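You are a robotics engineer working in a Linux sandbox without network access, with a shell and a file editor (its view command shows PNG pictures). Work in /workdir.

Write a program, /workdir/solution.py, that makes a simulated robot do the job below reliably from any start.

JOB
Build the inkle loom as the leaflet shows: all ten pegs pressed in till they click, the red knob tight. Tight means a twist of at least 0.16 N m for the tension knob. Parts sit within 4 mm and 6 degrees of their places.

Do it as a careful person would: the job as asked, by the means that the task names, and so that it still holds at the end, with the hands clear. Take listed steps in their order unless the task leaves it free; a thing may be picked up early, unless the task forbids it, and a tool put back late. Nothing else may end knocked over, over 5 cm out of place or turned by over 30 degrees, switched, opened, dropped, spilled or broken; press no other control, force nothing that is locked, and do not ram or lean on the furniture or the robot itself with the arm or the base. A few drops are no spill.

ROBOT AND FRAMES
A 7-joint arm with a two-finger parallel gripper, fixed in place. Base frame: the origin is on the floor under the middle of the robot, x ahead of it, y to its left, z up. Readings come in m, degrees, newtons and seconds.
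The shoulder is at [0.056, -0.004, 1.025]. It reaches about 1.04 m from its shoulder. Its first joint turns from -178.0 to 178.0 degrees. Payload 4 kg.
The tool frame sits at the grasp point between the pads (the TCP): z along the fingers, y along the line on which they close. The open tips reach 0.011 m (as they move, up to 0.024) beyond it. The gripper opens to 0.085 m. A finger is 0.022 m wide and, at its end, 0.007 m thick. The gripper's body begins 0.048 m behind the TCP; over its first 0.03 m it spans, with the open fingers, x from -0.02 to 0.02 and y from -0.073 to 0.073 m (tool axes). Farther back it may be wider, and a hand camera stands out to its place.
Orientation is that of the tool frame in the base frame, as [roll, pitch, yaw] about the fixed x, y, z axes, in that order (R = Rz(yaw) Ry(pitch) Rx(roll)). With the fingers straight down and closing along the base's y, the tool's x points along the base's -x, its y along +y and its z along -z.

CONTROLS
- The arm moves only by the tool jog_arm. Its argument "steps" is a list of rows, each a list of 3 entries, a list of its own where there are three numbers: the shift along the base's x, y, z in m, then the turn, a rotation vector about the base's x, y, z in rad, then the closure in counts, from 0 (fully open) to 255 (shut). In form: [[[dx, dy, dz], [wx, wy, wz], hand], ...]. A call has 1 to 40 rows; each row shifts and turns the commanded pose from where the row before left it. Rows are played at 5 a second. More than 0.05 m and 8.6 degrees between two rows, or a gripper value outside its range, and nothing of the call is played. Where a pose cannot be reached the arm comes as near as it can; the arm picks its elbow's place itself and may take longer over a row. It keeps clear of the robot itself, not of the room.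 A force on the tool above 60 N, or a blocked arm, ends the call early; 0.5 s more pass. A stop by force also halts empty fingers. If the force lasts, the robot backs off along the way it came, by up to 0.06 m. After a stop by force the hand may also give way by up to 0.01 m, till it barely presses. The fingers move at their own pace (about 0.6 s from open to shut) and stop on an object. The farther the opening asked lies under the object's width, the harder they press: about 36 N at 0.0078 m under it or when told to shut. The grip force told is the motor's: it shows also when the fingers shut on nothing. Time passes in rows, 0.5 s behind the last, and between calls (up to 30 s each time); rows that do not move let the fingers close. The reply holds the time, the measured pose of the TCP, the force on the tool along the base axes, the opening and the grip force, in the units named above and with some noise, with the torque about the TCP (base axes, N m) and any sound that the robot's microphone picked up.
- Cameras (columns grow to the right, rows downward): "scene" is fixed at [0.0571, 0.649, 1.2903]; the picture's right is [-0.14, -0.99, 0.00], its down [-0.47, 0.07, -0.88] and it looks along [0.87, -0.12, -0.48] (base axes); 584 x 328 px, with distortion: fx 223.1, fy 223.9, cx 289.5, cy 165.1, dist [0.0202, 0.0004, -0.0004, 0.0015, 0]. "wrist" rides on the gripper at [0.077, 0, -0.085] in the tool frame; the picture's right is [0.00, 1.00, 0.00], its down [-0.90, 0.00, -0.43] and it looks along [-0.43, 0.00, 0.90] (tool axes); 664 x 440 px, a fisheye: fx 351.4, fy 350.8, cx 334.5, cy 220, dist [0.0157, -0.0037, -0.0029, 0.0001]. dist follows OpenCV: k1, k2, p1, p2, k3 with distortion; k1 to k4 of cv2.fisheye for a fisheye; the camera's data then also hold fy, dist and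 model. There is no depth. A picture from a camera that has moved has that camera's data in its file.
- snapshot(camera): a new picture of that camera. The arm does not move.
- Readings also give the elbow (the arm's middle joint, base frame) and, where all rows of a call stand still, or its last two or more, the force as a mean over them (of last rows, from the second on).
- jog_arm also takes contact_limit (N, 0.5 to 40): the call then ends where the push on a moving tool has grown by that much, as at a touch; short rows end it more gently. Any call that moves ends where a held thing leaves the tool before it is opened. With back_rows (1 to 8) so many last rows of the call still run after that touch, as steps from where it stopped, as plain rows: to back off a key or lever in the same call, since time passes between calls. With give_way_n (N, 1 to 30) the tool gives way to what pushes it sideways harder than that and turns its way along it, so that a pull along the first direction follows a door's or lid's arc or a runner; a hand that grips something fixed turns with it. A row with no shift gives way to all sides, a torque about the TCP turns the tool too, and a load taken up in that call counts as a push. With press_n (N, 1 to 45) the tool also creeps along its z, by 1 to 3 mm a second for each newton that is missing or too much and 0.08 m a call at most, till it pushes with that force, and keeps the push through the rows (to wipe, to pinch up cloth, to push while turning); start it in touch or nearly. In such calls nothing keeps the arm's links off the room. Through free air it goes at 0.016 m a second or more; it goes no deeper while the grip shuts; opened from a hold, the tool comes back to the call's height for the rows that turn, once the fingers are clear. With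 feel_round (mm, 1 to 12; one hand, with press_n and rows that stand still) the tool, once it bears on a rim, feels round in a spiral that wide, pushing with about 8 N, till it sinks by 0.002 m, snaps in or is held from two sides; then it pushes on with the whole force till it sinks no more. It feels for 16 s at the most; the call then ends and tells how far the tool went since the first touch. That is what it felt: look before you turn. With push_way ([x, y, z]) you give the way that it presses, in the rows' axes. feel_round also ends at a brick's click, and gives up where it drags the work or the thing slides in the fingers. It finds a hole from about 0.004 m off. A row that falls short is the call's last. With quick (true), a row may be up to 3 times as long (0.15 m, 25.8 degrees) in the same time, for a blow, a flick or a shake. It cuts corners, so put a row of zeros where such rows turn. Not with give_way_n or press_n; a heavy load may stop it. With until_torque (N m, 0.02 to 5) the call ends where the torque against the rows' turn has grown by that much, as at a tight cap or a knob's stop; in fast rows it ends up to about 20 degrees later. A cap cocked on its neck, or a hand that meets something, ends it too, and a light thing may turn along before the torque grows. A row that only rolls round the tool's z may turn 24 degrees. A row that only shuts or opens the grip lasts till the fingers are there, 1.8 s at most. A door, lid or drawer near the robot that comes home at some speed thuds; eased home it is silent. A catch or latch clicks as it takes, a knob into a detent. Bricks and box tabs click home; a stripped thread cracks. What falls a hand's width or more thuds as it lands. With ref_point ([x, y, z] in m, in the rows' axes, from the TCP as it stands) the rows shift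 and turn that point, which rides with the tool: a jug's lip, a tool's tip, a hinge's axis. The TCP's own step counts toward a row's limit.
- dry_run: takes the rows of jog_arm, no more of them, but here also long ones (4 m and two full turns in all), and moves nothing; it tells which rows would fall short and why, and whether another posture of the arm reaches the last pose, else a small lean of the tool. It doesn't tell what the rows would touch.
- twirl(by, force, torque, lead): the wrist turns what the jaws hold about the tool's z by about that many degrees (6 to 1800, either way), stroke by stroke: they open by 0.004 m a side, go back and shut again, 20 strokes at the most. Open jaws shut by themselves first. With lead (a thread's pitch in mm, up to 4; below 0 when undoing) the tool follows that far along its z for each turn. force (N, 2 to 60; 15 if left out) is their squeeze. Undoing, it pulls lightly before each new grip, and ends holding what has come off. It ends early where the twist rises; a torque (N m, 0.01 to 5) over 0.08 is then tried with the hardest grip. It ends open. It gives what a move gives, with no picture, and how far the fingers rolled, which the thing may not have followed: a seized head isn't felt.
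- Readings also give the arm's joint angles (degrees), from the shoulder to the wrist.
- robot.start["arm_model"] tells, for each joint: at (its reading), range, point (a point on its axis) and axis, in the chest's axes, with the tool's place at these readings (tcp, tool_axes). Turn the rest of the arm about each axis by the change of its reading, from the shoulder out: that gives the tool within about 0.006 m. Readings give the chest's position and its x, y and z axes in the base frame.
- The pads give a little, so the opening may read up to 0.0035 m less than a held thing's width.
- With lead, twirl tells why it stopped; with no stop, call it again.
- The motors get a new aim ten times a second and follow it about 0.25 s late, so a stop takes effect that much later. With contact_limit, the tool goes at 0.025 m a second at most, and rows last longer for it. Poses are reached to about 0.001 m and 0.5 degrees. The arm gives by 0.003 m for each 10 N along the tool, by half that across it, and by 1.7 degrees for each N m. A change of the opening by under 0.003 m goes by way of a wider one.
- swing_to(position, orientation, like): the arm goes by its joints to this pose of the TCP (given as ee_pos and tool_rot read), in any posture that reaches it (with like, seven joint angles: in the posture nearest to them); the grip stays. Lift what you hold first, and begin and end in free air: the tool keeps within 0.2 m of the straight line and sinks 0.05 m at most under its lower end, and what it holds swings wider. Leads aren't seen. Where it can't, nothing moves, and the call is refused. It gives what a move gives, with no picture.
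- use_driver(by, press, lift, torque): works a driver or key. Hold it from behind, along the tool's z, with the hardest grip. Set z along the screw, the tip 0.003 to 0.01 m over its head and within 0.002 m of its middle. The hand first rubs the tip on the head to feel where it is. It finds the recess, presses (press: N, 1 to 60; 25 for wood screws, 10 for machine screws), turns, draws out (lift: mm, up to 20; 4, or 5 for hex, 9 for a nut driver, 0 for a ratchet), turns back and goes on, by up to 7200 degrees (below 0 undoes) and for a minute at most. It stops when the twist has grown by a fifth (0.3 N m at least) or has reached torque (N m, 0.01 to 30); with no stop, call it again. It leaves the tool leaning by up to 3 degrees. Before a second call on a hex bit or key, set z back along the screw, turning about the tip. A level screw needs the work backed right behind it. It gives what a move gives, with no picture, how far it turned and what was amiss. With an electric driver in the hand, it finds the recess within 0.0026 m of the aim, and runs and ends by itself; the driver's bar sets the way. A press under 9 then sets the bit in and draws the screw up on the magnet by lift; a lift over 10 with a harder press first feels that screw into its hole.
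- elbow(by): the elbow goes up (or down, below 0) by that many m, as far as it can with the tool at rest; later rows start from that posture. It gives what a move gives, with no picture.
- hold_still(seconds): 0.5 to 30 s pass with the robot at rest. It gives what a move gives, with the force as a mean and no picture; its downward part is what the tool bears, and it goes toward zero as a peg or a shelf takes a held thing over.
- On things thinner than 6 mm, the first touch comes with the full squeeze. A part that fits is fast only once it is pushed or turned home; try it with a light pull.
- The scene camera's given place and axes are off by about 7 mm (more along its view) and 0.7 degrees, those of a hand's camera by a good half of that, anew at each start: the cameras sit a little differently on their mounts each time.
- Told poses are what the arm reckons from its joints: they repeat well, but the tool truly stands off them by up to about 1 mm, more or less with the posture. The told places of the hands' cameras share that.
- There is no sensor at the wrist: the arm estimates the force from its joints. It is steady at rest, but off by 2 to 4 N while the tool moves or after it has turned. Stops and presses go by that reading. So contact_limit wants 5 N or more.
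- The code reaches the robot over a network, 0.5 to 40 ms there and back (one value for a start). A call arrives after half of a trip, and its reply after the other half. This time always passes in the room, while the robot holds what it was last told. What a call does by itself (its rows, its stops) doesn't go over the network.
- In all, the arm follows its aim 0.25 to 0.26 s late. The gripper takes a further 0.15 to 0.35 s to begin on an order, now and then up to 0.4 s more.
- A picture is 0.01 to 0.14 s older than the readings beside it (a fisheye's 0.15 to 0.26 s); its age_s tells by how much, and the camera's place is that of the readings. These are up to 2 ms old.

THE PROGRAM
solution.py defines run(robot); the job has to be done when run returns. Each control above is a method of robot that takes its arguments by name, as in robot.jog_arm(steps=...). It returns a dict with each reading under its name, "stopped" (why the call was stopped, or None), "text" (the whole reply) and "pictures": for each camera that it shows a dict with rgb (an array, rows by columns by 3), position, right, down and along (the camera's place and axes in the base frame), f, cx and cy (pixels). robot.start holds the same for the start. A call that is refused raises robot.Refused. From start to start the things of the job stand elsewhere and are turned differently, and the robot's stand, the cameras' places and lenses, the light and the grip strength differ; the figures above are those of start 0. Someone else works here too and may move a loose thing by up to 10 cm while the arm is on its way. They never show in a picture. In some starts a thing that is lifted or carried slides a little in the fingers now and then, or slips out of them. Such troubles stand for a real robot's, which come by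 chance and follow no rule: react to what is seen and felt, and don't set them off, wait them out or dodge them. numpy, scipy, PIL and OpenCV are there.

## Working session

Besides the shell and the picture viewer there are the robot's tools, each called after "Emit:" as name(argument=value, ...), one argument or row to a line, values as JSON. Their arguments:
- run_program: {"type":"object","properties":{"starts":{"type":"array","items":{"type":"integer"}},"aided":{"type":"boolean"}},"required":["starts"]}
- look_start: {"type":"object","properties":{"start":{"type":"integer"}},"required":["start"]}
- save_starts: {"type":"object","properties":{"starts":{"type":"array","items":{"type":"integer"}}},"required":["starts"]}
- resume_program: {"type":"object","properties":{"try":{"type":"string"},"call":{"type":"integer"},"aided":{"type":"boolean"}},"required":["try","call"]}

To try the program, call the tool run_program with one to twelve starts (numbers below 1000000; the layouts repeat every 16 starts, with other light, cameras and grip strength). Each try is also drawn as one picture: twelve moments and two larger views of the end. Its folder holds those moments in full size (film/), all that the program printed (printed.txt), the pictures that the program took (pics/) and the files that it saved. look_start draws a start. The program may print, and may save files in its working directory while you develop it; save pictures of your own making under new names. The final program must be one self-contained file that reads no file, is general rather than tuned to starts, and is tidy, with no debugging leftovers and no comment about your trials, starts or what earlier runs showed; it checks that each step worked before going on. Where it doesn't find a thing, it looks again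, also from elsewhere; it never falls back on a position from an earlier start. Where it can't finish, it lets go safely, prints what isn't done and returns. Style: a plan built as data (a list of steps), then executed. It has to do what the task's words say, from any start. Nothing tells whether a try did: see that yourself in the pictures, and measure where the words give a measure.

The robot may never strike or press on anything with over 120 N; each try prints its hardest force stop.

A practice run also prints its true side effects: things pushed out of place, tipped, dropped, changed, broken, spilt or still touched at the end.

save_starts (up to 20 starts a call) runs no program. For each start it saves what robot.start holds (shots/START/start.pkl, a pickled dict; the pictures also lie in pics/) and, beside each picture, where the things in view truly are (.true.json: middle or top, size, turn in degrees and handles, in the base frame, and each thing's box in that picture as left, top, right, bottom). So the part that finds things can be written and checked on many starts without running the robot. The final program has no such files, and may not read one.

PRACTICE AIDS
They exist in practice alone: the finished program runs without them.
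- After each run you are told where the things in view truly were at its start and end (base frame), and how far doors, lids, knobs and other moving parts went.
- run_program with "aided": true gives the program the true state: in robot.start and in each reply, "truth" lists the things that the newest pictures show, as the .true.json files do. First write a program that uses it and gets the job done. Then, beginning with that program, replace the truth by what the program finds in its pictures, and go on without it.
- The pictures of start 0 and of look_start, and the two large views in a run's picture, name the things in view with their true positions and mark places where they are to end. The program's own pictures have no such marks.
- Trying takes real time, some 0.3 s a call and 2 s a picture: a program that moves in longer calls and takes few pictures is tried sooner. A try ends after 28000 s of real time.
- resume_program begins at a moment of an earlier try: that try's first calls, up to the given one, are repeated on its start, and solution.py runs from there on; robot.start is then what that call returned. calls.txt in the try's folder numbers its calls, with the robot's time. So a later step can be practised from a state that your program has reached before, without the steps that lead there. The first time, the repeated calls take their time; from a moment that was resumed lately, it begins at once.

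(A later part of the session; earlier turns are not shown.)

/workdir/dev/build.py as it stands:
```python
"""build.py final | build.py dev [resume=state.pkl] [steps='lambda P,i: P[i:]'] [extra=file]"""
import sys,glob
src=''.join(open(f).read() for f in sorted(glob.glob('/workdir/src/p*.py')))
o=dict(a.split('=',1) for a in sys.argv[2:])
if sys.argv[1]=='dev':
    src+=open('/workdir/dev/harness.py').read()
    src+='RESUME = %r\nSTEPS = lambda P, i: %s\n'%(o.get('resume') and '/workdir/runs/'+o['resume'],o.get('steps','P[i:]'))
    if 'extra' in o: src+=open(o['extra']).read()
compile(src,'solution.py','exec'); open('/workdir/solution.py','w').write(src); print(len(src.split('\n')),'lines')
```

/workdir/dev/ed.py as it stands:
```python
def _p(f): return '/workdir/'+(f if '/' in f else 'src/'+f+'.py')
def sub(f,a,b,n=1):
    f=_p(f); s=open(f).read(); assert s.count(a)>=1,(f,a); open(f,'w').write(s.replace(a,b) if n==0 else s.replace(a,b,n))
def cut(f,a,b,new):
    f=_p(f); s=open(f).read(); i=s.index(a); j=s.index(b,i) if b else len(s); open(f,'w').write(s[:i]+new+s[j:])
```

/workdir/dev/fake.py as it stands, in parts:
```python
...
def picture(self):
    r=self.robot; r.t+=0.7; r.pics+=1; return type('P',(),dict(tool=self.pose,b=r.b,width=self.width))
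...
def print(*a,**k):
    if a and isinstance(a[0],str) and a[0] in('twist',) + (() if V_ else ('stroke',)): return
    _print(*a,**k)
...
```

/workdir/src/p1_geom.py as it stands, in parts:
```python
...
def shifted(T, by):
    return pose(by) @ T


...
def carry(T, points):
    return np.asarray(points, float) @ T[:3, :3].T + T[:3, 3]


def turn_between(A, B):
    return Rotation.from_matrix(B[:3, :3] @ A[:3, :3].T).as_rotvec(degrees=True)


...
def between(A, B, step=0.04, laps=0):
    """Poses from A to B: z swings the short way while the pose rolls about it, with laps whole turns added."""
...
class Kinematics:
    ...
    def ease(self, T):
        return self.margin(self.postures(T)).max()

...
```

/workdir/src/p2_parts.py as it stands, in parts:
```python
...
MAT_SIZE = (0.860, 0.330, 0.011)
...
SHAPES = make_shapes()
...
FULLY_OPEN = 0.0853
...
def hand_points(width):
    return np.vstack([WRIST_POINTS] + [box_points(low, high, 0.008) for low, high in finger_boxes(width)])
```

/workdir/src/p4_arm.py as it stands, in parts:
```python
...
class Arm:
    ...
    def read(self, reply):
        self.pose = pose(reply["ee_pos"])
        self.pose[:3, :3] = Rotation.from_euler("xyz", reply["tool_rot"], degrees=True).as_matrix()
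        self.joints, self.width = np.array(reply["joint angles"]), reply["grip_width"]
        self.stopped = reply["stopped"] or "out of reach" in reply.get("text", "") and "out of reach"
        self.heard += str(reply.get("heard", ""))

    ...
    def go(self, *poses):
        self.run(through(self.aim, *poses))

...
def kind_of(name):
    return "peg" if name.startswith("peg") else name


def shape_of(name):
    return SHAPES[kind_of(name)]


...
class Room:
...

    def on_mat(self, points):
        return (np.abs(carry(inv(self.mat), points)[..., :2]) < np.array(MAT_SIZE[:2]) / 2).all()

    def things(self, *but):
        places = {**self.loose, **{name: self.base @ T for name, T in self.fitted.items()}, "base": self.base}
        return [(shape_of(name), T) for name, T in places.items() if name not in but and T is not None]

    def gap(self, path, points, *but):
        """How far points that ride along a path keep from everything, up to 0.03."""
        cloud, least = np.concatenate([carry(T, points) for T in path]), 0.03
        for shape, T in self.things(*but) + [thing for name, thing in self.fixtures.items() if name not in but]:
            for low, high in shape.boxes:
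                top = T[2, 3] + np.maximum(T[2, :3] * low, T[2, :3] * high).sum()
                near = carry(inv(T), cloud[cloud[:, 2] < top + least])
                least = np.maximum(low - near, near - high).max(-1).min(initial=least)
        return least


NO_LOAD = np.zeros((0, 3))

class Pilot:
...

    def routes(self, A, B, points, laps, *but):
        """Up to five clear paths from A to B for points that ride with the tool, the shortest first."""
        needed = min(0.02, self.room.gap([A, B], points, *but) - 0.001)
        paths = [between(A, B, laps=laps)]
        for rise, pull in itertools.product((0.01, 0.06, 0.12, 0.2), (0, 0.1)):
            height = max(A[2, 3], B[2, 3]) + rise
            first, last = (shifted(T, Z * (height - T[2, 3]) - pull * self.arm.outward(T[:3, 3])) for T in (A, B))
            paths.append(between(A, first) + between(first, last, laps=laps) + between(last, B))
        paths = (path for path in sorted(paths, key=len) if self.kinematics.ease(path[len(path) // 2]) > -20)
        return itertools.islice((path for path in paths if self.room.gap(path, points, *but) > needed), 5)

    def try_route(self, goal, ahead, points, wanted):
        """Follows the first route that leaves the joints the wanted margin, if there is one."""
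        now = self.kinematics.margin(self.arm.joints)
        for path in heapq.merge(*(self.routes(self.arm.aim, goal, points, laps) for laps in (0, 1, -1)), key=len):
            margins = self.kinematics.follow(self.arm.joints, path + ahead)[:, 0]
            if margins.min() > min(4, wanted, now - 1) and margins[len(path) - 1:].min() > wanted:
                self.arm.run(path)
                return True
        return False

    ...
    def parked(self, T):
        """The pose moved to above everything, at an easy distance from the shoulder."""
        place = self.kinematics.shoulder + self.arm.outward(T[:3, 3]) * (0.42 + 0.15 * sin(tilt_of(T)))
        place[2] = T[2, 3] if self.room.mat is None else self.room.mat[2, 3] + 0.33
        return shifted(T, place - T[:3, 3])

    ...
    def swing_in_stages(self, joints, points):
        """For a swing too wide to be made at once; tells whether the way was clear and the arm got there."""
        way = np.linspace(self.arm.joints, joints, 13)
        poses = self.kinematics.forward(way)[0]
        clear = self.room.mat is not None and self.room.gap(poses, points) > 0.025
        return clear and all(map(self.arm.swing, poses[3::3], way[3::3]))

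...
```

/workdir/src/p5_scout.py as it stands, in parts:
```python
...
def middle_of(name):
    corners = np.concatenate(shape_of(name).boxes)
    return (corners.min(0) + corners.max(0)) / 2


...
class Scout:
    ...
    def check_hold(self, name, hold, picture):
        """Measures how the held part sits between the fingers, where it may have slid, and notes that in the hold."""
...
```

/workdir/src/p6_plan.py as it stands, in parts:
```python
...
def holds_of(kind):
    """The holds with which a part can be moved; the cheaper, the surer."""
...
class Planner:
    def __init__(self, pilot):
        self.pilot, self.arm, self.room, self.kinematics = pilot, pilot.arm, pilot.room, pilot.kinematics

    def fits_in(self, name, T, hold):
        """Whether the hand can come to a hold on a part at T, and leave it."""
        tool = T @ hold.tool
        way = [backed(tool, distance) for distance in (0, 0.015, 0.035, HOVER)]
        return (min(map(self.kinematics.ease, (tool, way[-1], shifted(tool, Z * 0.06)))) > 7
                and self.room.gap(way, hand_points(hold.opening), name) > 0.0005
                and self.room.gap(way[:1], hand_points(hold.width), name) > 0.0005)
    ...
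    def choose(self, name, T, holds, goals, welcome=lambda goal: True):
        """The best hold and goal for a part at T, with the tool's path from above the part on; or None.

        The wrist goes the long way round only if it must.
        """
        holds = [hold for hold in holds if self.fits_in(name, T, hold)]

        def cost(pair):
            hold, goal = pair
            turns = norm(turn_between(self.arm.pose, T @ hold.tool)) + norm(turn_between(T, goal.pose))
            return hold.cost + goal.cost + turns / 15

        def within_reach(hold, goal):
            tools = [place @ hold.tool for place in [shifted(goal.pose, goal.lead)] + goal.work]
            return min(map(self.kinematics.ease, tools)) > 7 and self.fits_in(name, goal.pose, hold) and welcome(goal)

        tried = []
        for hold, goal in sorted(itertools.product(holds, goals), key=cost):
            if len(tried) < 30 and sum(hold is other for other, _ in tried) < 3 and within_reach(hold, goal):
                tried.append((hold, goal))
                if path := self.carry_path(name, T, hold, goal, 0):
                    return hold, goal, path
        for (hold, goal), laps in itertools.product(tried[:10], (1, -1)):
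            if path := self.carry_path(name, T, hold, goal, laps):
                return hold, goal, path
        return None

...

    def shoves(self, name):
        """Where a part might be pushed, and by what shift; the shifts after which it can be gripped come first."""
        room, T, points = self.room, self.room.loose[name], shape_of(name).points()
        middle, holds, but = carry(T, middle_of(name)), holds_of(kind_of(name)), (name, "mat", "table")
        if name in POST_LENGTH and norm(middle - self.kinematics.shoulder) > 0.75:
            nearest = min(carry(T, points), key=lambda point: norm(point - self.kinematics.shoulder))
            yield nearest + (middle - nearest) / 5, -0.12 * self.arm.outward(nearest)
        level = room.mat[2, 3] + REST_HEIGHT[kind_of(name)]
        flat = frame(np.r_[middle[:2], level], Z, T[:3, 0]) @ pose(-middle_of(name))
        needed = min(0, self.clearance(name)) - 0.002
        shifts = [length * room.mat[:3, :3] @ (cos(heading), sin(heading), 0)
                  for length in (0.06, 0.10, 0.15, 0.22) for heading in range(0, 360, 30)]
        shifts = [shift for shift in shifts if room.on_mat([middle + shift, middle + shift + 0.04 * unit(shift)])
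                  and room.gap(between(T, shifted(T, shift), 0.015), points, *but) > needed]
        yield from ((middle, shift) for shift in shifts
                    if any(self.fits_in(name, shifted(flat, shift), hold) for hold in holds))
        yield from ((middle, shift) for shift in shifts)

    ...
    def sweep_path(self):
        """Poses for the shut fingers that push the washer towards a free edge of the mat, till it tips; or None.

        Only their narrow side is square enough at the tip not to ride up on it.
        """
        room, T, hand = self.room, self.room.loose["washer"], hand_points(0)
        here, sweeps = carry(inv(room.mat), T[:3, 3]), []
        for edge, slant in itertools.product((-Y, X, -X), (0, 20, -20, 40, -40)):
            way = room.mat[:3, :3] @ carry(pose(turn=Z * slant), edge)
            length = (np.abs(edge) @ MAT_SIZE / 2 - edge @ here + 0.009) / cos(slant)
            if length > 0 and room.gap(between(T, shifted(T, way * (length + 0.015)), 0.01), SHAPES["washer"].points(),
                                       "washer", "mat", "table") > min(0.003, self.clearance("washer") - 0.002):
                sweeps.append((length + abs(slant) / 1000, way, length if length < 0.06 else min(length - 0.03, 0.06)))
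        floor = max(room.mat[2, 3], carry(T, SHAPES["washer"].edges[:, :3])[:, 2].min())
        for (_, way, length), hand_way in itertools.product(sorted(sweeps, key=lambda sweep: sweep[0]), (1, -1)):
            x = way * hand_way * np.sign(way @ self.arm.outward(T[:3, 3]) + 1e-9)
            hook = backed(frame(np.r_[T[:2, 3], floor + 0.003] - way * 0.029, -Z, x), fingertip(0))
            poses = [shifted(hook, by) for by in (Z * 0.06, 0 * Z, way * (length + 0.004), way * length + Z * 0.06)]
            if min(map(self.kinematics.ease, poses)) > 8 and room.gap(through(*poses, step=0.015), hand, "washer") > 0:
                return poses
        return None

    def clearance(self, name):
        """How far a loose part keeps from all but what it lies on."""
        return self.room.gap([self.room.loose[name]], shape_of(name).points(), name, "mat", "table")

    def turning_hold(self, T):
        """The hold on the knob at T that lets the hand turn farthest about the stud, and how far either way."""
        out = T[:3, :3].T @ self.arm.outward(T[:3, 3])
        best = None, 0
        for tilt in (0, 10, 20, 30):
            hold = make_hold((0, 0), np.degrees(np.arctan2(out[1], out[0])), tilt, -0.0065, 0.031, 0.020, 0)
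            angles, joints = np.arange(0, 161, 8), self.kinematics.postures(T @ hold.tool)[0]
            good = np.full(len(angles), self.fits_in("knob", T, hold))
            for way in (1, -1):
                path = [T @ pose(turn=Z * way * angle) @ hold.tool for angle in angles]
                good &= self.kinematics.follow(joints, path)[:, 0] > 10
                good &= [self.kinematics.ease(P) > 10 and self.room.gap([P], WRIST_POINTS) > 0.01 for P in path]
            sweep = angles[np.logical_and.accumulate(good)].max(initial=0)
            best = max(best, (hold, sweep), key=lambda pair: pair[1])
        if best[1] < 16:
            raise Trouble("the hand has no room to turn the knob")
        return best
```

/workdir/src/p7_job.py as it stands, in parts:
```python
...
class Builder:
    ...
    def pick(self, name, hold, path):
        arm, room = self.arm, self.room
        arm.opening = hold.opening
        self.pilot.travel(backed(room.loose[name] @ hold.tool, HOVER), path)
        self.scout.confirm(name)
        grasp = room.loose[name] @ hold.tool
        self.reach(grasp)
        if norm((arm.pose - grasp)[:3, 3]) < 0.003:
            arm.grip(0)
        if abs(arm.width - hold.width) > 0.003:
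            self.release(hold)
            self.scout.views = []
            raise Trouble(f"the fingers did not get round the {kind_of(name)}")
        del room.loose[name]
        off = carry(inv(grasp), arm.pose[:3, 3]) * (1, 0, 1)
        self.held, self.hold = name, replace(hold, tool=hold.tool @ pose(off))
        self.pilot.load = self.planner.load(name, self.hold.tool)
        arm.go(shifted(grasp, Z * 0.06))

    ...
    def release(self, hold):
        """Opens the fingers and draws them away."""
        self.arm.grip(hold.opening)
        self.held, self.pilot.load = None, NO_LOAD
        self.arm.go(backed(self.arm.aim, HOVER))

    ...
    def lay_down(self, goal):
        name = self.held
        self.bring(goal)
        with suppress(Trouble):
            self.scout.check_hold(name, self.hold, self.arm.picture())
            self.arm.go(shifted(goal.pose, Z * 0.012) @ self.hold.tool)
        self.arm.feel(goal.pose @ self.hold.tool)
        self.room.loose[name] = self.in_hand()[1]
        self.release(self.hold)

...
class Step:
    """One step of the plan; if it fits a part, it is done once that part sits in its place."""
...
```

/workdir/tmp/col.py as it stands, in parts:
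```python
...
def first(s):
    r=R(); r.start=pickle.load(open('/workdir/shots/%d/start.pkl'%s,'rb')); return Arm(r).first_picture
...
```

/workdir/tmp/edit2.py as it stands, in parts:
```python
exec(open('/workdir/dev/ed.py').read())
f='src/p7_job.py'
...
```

View /workdir/tmp/a.png

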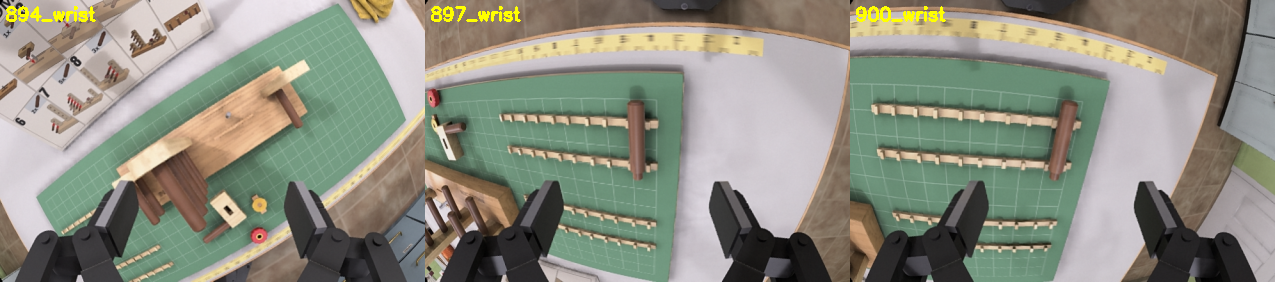

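```bash
cd /workdir && cat > tmp/e.py <<'EOF'
exec(open('/workdir/dev/ed.py').read())
cut('p4_arm','    def gap(self, path, points, *but):','NO_LOAD =','''    def gaps(self, path, points, *but):
        """How far points that ride along a path keep from each box in the room, up to 0.03."""
        cloud, gaps = np.concatenate([carry(T, points) for T in path]), []
        for shape, T in self.things(*but) + [thing for name, thing in self.fixtures.items() if name not in but]:
            for low, high in shape.boxes:
                top = T[2, 3] + np.maximum(T[2, :3] * low, T[2, :3] * high).sum()
                near = carry(inv(T), cloud[cloud[:, 2] < top + 0.03])
                gaps.append(np.maximum(low - near, near - high).max(-1).min(initial=0.03))
        return np.array(gaps)

    def gap(self, path, points, *but):
        return self.gaps(path, points, *but).min(initial=0.03)


''')
sub('p4_arm','''        needed = min(0.02, self.room.gap([A, B], points, *but) - 0.001)
''','''        needed = np.minimum(0.02, self.room.gaps([A, B], points, *but) - 0.001)
''')
sub('p4_arm','if self.room.gap(path, points, *but) > needed), 5)','if all(self.room.gaps(path, points, *but) > needed)), 5)')
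sub('p4_arm','itertools.product((0.01, 0.06, 0.12, 0.2), (0, 0.1))','itertools.product((0.01, 0.06, 0.12, 0.2), (0, 0.05, 0.1))')
sub('p6_plan','''        needed = min(0, self.clearance(name)) - 0.002
''','')
sub('p6_plan','''                  and room.gap(between(T, shifted(T, shift), 0.015), points, *but) > needed]
''','''                  and self.slides(name, shift)]
''')
sub('p6_plan','''        middle, holds, but = carry(T, middle_of(name)), holds_of(kind_of(name)), (name, "mat", "table")
''','''        middle, holds = carry(T, middle_of(name)), holds_of(kind_of(name))
''')
cut('p6_plan','''    def clearance(self, name):''','''    def turning_hold''','')
sub('p6_plan','''    def shoves(self, name):''','''    def slides(self, name, shift):
        """Whether a loose part can be pushed along by a shift without running into anything."""
        T, points, but = self.room.loose[name], shape_of(name).points(), (name, "mat", "table")
        needed = np.minimum(0.002, self.room.gaps([T], points, *but) - 0.002)
        return all(self.room.gaps(between(T, shifted(T, shift), 0.01), points, *but) > needed)

    def shoves(self, name):''')
sub('p6_plan','''            if length > 0 and room.gap(between(T, shifted(T, way * (length + 0.015)), 0.01), SHAPES["washer"].points(),
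                                       "washer", "mat", "table") > min(0.003, self.clearance("washer") - 0.002):
''','''            if length > 0 and self.slides("washer", way * (length + 0.015)):
''')
sub('p6_plan','''pilot.room, pilot.kinematics

    def fits_in''','''pilot.room, pilot.kinematics
        self.missed = []

    def untried(self, grasp):
        """Whether a grasp differs from all with which the fingers have missed a part."""
        return all(norm((grasp - T)[:3, 3]) > 0.006 or norm(turn_between(grasp, T)) > 12 for T in self.missed)

    def fits_in''')
sub('p6_plan','''        holds = [hold for hold in holds if self.fits_in(name, T, hold)]
''','''        holds = [hold for hold in holds if self.untried(T @ hold.tool) and self.fits_in(name, T, hold)]
''')
sub('p7_job','''            self.release(hold)
            self.scout.views = []
''','''            self.release(hold)
            self.planner.missed.append(grasp)
            self.scout.views = []
''')
sub('p7_job','''            self.scout.check_hold(name, self.hold, self.arm.picture())
            self.arm.go(shifted(goal.pose, Z * 0.012) @ self.hold.tool)
''','''            self.scout.check_hold(name, self.hold, self.arm.picture())
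''')
EOF
python3 tmp/e.py; grep -h -B3 -A1 "REFUSED swing" runs/042_start102/log.txt runs/042_start110/log.txt | grep -v REFUSED | cut -c1-200 | head -12; sed -n 80,200p dev/fake.py; (timeout 560 python3 dev/fake.py 0 1 2 3 4 5 6 7 > tmp/f1.txt 2>&1 & timeout 560 python3 dev/fake.py 8 9 10 11 12 13 14 15 > tmp/f2.txt 2>&1; wait); cat tmp/f1.txt tmp/f2.txt | cut -c1-12,80-200 | tail -60
```

```text
       [-110.5 -149.7  -26.9]  err [ 0.3  0.3 -0.3] yaw -118.4/-119 tilt 0.0/0
  pick short post tilt 37 w 0.04 cost 8
    c110 t177.0  armrun<try_route n5  [ 279.9  476.7 1080.8] F [ 0.5  0.6 -1.2] w60.5 q [ -50   41  -94   94 -143  -60  153]   
TROUBLE c117 p31 there is no way to go on from here
--
       [-109.7 -149.6  -26.3]  err [ 0.   0.3 -0.3] yaw -118.4/-119 tilt 0.0/0
  pick short post tilt 37 w 0.04 cost 8
    c127 t189.9  armrun<try_route n5  [ 279.2  476.9 1080. ] F [-0.5 -1.1 -2.5] w60.5 q [ -49   44  -97   94 -139  -62  149]   
TROUBLE c134 p34 there is no way to go on from here
--
       [-108.5 -150.7  -26.5]  err [ 0.4  0.1 -0.8] yaw -118.4/-119 tilt 0.0/0
  pick short post tilt 37 w 0.04 cost 8
_drag=Builder.drag
def drag(self,name):
    _print('   drag',name,norm(carry(self.room.loose[name],middle_of(name))-self.arm.kinematics.shoulder).round(2)); _drag(self,name); r=self.arm.robot; r.drags+=1; T=r.W[name]; L=POST_LENGTH.get(name,0)
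    ends=carry(T,[(0,0,0),(0,L,0)]); i=norm(ends-r.k.shoulder,axis=-1).argmin(); a=ends[i]-0.10*self.arm.outward(ends[i]); d=unit((ends[1-i]-a)*(1,1,0)) if L else Y
    a[2]=0.751+REST_HEIGHT[kind_of(name)]
    self.room.loose[name]=r.W[name]=frame(a+d*L*i,Z,np.cross(d*(1-2*i),Z))
Builder.drag=drag
_pick=Builder.pick
def pick(self,name,hold,path):
    if V_: print('   pick',name,'tilt',round(180-tilt_of(hold.tool)),'w',hold.width,'cost',round(hold.cost),'len',len(path),'t',round(self.arm.robot.t))
    _pick(self,name,hold,path)
Builder.pick=pick
_fp=Planner.free_places
def fp(self,name,holds):
    t=time.process_time(); g=_fp(self,name,holds)
    if V_: print('   free',name,len(g),'cpu %.1f'%(time.process_time()-t))
    return g
Planner.free_places=fp
_ch=Planner.choose
def ch(self,name,T,holds,goals,*a):
    t=time.process_time(); g=_ch(self,name,T,holds,goals,*a)
    if V_ and (g is None or time.process_time()-t>1): print('   choose',name,g is not None,'usable',sum(self.fits_in(name,T,h) for h in holds),'cpu %.1f'%(time.process_time()-t))
    return g
Planner.choose=ch
_lay=Builder.lay_down
def lay(self,goal):
    self.arm.robot.lays+=1
    if V_: print('   lay',carry(inv(self.room.base)@goal.pose,middle_of(self.held)),round(np.degrees(np.arctan2(goal.pose[1,0],goal.pose[0,0]))+45))
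    _lay(self,goal)
Builder.lay_down=lay
_print=print
def print(*a,**k):
    if a and isinstance(a[0],str) and a[0] in('twist',) + (() if V_ else ('stroke',)): return
    _print(*a,**k)
if __name__=='__main__':
    V_='-v' in sys.argv; R='-r' in sys.argv
    for s in [int(a) for a in sys.argv[1:] if a[0]!='-']:
        r=Fake(s%16,np.random.default_rng(s) if s>=16 else None); b=r.b=Builder(r); t0=time.process_time(); ts=[]
        for st in PLAN:
            t1=r.t
            if not attempt(b,st,r.Refused): print('FAILED',s,st.words); break
            ts.append(round(r.t-t1))
        print(s,'sim',round(r.t),ts,'pics',r.pics,'swings',r.swings,'lays',r.lays,'drags',r.drags,'margin',round(r.worst),'cpu',round(time.process_time()-t0),flush=True)
0 sim 886 [337, 41, 41, 5] pics 136 swings 1 lays 5 drags 0 margin 9 cpu 51
   drag tall
1 sim 854 [36, 41, 41, 5] pics 123 swings 4 lays 3 drags 1 margin 9 cpu 44
2 sim 815 [32, 41, 41, 5] pics 125 swings 2 lays 4 drags 0 margin 10 cpu 45
3 sim 791 [33, 39, 41, 5] pics 121 swings 2 lays 3 drags 0 margin 7 cpu 40
4 sim 787 [37, 41, 41, 5] pics 117 swings 1 lays 2 drags 0 margin 9 cpu 34
5 sim 787 [34, 42, 41, 5] pics 113 swings 3 lays 1 drags 0 margin 9 cpu 33
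   drag tall
   drag tall
6 sim 792 [337, 39, 41, 5] pics 124 swings 0 lays 1 drags 2 margin 10 cpu 39
7 sim 840 [38, 42, 68, 5] pics 125 swings 2 lays 4 drags 0 margin 7 cpu 44
   drag tall
8 sim 779 [36, 41, 46, 5] pics 111 swings 5 lays 0 drags 1 margin 7 cpu 39
9 sim 849 [337, 42, 41, 5] pics 128 swings 3 lays 3 drags 0 margin 11 cpu 40
   drag tall
10 sim 917 [, 37, 42, 41, 5] pics 138 swings 4 lays 4 drags 1 margin 4 cpu 53
11 sim 859 [ 37, 42, 41, 5] pics 128 swings 3 lays 3 drags 0 margin 10 cpu 39
12 sim 835 [ 37, 42, 46, 5] pics 123 swings 5 lays 2 drags 0 margin 3 cpu 37
13 sim 793 [37, 41, 47, 5] pics 121 swings 1 lays 3 drags 0 margin 9 cpu 39
   drag tall
14 sim 857 [ 38, 41, 46, 5] pics 129 swings 3 lays 3 drags 1 margin 7 cpu 49
15 sim 808 [ 37, 41, 41, 5] pics 124 swings 1 lays 2 drags 0 margin 10 cpu 33
```

```bash
cd /workdir && cat > tmp/e.py <<'EOF'
exec(open('/workdir/dev/ed.py').read())
sub('p4_arm','''    def routes(self, A, B, points, laps, *but):
        """Up to five clear paths from A to B for points that ride with the tool, the shortest first."""
''','''    def toll(self, path):
        """The length of a path, with extra for where a part that slipped would not land well inside the mat."""
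        if self.room.mat is None:
            return len(path)
        return len(path) + 2 * sum(not self.room.on_mat(T[:3, 3], 0.05) for T in path)

    def routes(self, A, B, points, laps, *but):
        """Up to five clear paths from A to B for points that ride with the tool, the best first."""
''')
sub('p4_arm','''        paths = (path for path in sorted(paths, key=len) if self.kinematics.ease(path[len(path) // 2]) > -20)
''','''        paths = (path for path in sorted(paths, key=self.toll) if self.kinematics.ease(path[len(path) // 2]) > -20)
''')
sub('p4_arm','''        for path in heapq.merge(*(self.routes(self.arm.aim, goal, points, laps) for laps in (0, 1, -1)), key=len):
''','''        routes = [self.routes(self.arm.aim, goal, points, laps) for laps in (0, 1, -1)]
        for path in heapq.merge(*routes, key=self.toll):
''')
sub('p4_arm','''    def on_mat(self, points):
        return (np.abs(carry(inv(self.mat), points)[..., :2]) < np.array(MAT_SIZE[:2]) / 2).all()
''','''    def on_mat(self, points, inset=0):
        return (np.abs(carry(inv(self.mat), points)[..., :2]) < np.array(MAT_SIZE[:2]) / 2 - inset).all()
''')
EOF
python3 tmp/e.py; cat > tmp/x_flip.py <<'EOF'
def flip(self):
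    pts=hand_points(FULLY_OPEN)
    self.pilot.try_route(self.pilot.parked(self.arm.pose), [], pts, -2)
    print('FLIP', self.pilot.swing_in_stages(np.array([-50,41,-94,94,-143,-60,153.]), pts), self.arm.joints)
FLIP=Step('flip',flip)
EOF
python3 dev/build.py dev 'steps=P[:3]+[FLIP]+P[7:8]' extra=tmp/x_flip.py; timeout 300 python3 dev/fake.py 7 10 | cut -c1-200 & timeout 300 python3 dev/fake.py 0 12 | cut -c1-200; wait
```

```text
1903 lines
0 sim 891 [43, 27, 20, 49, 125, 1, 56, 63, 50, 75, 34, 36, 34, 37, 39, 37, 40, 38, 41, 42, 5] pics 136 swings 2 lays 5 drags 0 margin 8 cpu 52
12 sim 837 [37, 37, 21, 23, 120, 1, 56, 54, 35, 55, 37, 36, 34, 38, 45, 37, 40, 39, 42, 47, 5] pics 123 swings 5 lays 2 drags 0 margin 3 cpu 38
7 sim 827 [35, 26, 21, 46, 95, 1, 52, 50, 59, 54, 34, 36, 34, 38, 39, 37, 40, 44, 42, 42, 5] pics 125 swings 3 lays 4 drags 0 margin 7 cpu 48
   drag tall post 0.99
10 sim 917 [34, 23, 20, 57, 143, 1, 62, 33, 52, 100, 36, 36, 34, 38, 45, 37, 41, 39, 42, 42, 5] pics 138 swings 4 lays 4 drags 1 margin 0 cpu 54
```

Emit:
run_program(
  starts=[122,129,102],
  aided=true,
)

```text
start 122: the program ran to its end; ended at 174 s after 108 calls; force stops 0; side effects: none; picture: runs/050_start122/film.png
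truly, at the start (base frame, m): short post middle [0.87, 0.121, 0.758], turned 105.0 degrees; tall post middle [1.007, -0.031, 0.755], turned -163.0 degrees; medium post middle [0.635, 0.171, 0.758], turned -41.0 degrees; tension block middle [0.527, 0.315, 0.762], turned -45.0 degrees; brass washer middle [0.605, 0.237, 0.76], turned -45.0 degrees; warp peg middle [0.329, 0.527, 0.763], turned -45.0 degrees; warp peg middle [0.359, 0.497, 0.763], turned -45.0 degrees; warp peg middle [0.389, 0.468, 0.763], turned -45.0 degrees; warp peg middle [0.418, 0.438, 0.763], turned -45.0 degrees; warp peg middle [0.448, 0.408, 0.763], turned -45.0 degrees; warp peg middle [0.421, 0.619, 0.763], turned -45.0 degrees; warp peg middle [0.451, 0.589, 0.763], turned -45.0 degrees; warp peg middle [0.48, 0.56, 0.763], turned -45.0 degrees; warp peg middle [0.51, 0.53, 0.763], turned -45.0 degrees; warp peg middle [0.54, 0.5, 0.763], turned -45.0 degrees; tension knob middle [0.412, 0.324, 0.753], turned 112.0 degrees
truly, at the end (base frame, m): short post middle [0.622, 0.459, 0.816], turned -45.0 degrees; tall post middle [1.007, -0.031, 0.755], turned -163.0 degrees; medium post middle [0.635, 0.171, 0.758], turned -41.0 degrees; tension block middle [0.727, 0.311, 0.796], turned -45.0 degrees; brass washer middle [0.748, 0.331, 0.808], turned -63.0 degrees; warp peg middle [0.329, 0.527, 0.763], turned -45.0 degrees; warp peg middle [0.359, 0.497, 0.763], turned -45.0 degrees; warp peg middle [0.389, 0.468, 0.763], turned -45.0 degrees; warp peg middle [0.418, 0.438, 0.763], turned -45.0 degrees; warp peg middle [0.448, 0.408, 0.763], turned -45.0 degrees; warp peg middle [0.421, 0.619, 0.763], turned -45.0 degrees; warp peg middle [0.451, 0.589, 0.763], turned -45.0 degrees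; warp peg middle [0.48, 0.56, 0.763], turned -45.0 degrees; warp peg middle [0.51, 0.53, 0.763], turned -45.0 degrees; warp peg middle [0.54, 0.5, 0.763], turned -45.0 degrees; tension knob middle [0.412, 0.324, 0.753], turned 112.0 degrees
The loom is built.
END t 174.2 calls 108 pics 27 cpu 43

start 129: the program ran to its end; ended at 221 s after 130 calls; force stops 0; side effects: none; picture: runs/050_start129/film.png
truly, at the start (base frame, m): short post middle [0.684, -0.009, 0.758], turned -45.0 degrees; tall post middle [0.801, -0.136, 0.758], turned -23.0 degrees; medium post middle [0.749, -0.046, 0.758], turned -45.0 degrees; tension block middle [0.417, 0.104, 0.762], turned 20.0 degrees; warp peg middle [0.223, 0.421, 0.763], turned -45.0 degrees; warp peg middle [0.253, 0.391, 0.763], turned -45.0 degrees; warp peg middle [0.282, 0.362, 0.763], turned -45.0 degrees; warp peg middle [0.312, 0.332, 0.763], turned -45.0 degrees; warp peg middle [0.342, 0.302, 0.763], turned -45.0 degrees; warp peg middle [0.315, 0.513, 0.763], turned -45.0 degrees; warp peg middle [0.345, 0.483, 0.763], turned -45.0 degrees; warp peg middle [0.374, 0.454, 0.763], turned -45.0 degrees; warp peg middle [0.404, 0.424, 0.763], turned -45.0 degrees; warp peg middle [0.434, 0.394, 0.763], turned -45.0 degrees; tension knob middle [0.525, 0.034, 0.759], turned 26.0 degrees
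truly, at the end (base frame, m): short post middle [0.516, 0.354, 0.816], turned -45.0 degrees; tall post middle [0.801, -0.136, 0.758], turned -23.0 degrees; medium post middle [0.749, -0.046, 0.758], turned -45.0 degrees; tension block middle [0.624, 0.205, 0.796], turned -45.0 degrees; brass washer middle [0.643, 0.226, 0.808], turned -62.0 degrees; warp peg middle [0.223, 0.421, 0.763], turned -45.0 degrees; warp peg middle [0.253, 0.391, 0.763], turned -45.0 degrees; warp peg middle [0.282, 0.362, 0.763], turned -45.0 degrees; warp peg middle [0.312, 0.332, 0.763], turned -45.0 degrees; warp peg middle [0.342, 0.302, 0.763], turned -45.0 degrees; warp peg middle [0.315, 0.513, 0.763], turned -45.0 degrees; warp peg middle [0.345, 0.483, 0.763], turned -45.0 degrees; warp peg middle [0.374, 0.454, 0.763], turned -45.0 degrees; warp peg middle [0.404, 0.424, 0.763], turned -45.0 degrees; warp peg middle [0.434, 0.394, 0.763], turned -45.0 degrees; tension knob middle [0.525, 0.034, 0.759], turned 26.0 degrees
The loom is built.
END t 221.4 calls 130 pics 31 cpu 38

start 102: the program ran to its end; ended at 218 s after 131 calls; force stops 0; side effects: none; picture: runs/050_start102/film.png
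truly, at the start (base frame, m): short post middle [0.813, -0.046, 0.758], turned -135.0 degrees; tall post middle [0.93, -0.184, 0.758], turned -9.0 degrees; medium post middle [0.929, 0.05, 0.758], turned 65.0 degrees; tension block middle [0.638, 0.016, 0.762], turned -50.0 degrees; brass washer middle [0.605, 0.096, 0.76], turned -45.0 degrees; warp peg middle [0.329, 0.386, 0.763], turned -45.0 degrees; warp peg middle [0.359, 0.356, 0.763], turned -45.0 degrees; warp peg middle [0.388, 0.326, 0.763], turned -45.0 degrees; warp peg middle [0.418, 0.297, 0.763], turned -45.0 degrees; warp peg middle [0.448, 0.267, 0.763], turned -45.0 degrees; warp peg middle [0.421, 0.478, 0.763], turned -45.0 degrees; warp peg middle [0.451, 0.448, 0.763], turned -45.0 degrees; warp peg middle [0.48, 0.418, 0.763], turned -45.0 degrees; warp peg middle [0.51, 0.389, 0.763], turned -45.0 degrees; warp peg middle [0.54, 0.359, 0.763], turned -45.0 degrees; tension knob middle [0.75, 0.029, 0.759], turned 106.0 degrees
truly, at the end (base frame, m): short post middle [0.622, 0.318, 0.816], turned -45.0 degrees; tall post middle [0.93, -0.184, 0.758], turned -9.0 degrees; medium post middle [0.929, 0.05, 0.758], turned 65.0 degrees; tension block middle [0.729, 0.169, 0.796], turned -45.0 degrees; brass washer middle [0.749, 0.192, 0.808], turned -33.0 degrees; warp peg middle [0.329, 0.386, 0.763], turned -45.0 degrees; warp peg middle [0.359, 0.356, 0.763], turned -45.0 degrees; warp peg middle [0.388, 0.326, 0.763], turned -45.0 degrees; warp peg middle [0.418, 0.297, 0.763], turned -45.0 degrees; warp peg middle [0.448, 0.267, 0.763], turned -45.0 degrees; warp peg middle [0.421, 0.478, 0.763], turned -45.0 degrees; warp peg middle [0.451, 0.448, 0.763], turned -45.0 degrees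; warp peg middle [0.48, 0.418, 0.763], turned -45.0 degrees; warp peg middle [0.51, 0.389, 0.763], turned -45.0 degrees; warp peg middle [0.54, 0.359, 0.763], turned -45.0 degrees; tension knob middle [0.75, 0.029, 0.759], turned 106.0 degrees
The loom is built.
END t 217.6 calls 131 pics 31 cpu 37
```

```bash
cd /workdir && wc -l src/p*.py && awk 'length>120 {print FILENAME": "FNR}' src/p*.py; ls runs | tail -8; for f in runs/050_start*/log.txt; do echo == $f; grep -n -E "FLIP|REFUSED|TROUBLE" $f | head; done
```

```text
   15 src/p0_head.py
  154 src/p1_geom.py
  185 src/p2_parts.py
  270 src/p3_vision.py
  240 src/p4_arm.py
  247 src/p5_scout.py
  249 src/p6_plan.py
  412 src/p7_job.py
 1772 total
043_start126
043_start129
047_start87
048_start87
049_start87
050_start102
050_start122
050_start129
== runs/050_start102/log.txt
116:FLIP True [ -49.9   42.7  -96.    94.2 -140.4  -61.1  150.9]
== runs/050_start122/log.txt
115:FLIP True [ -49.9   42.5  -96.1   94.3 -140.2  -61.2  150.6]
== runs/050_start129/log.txt
114:FLIP True [ -49.6   43.   -96.2   94.  -139.9  -61.5  150.5]
```

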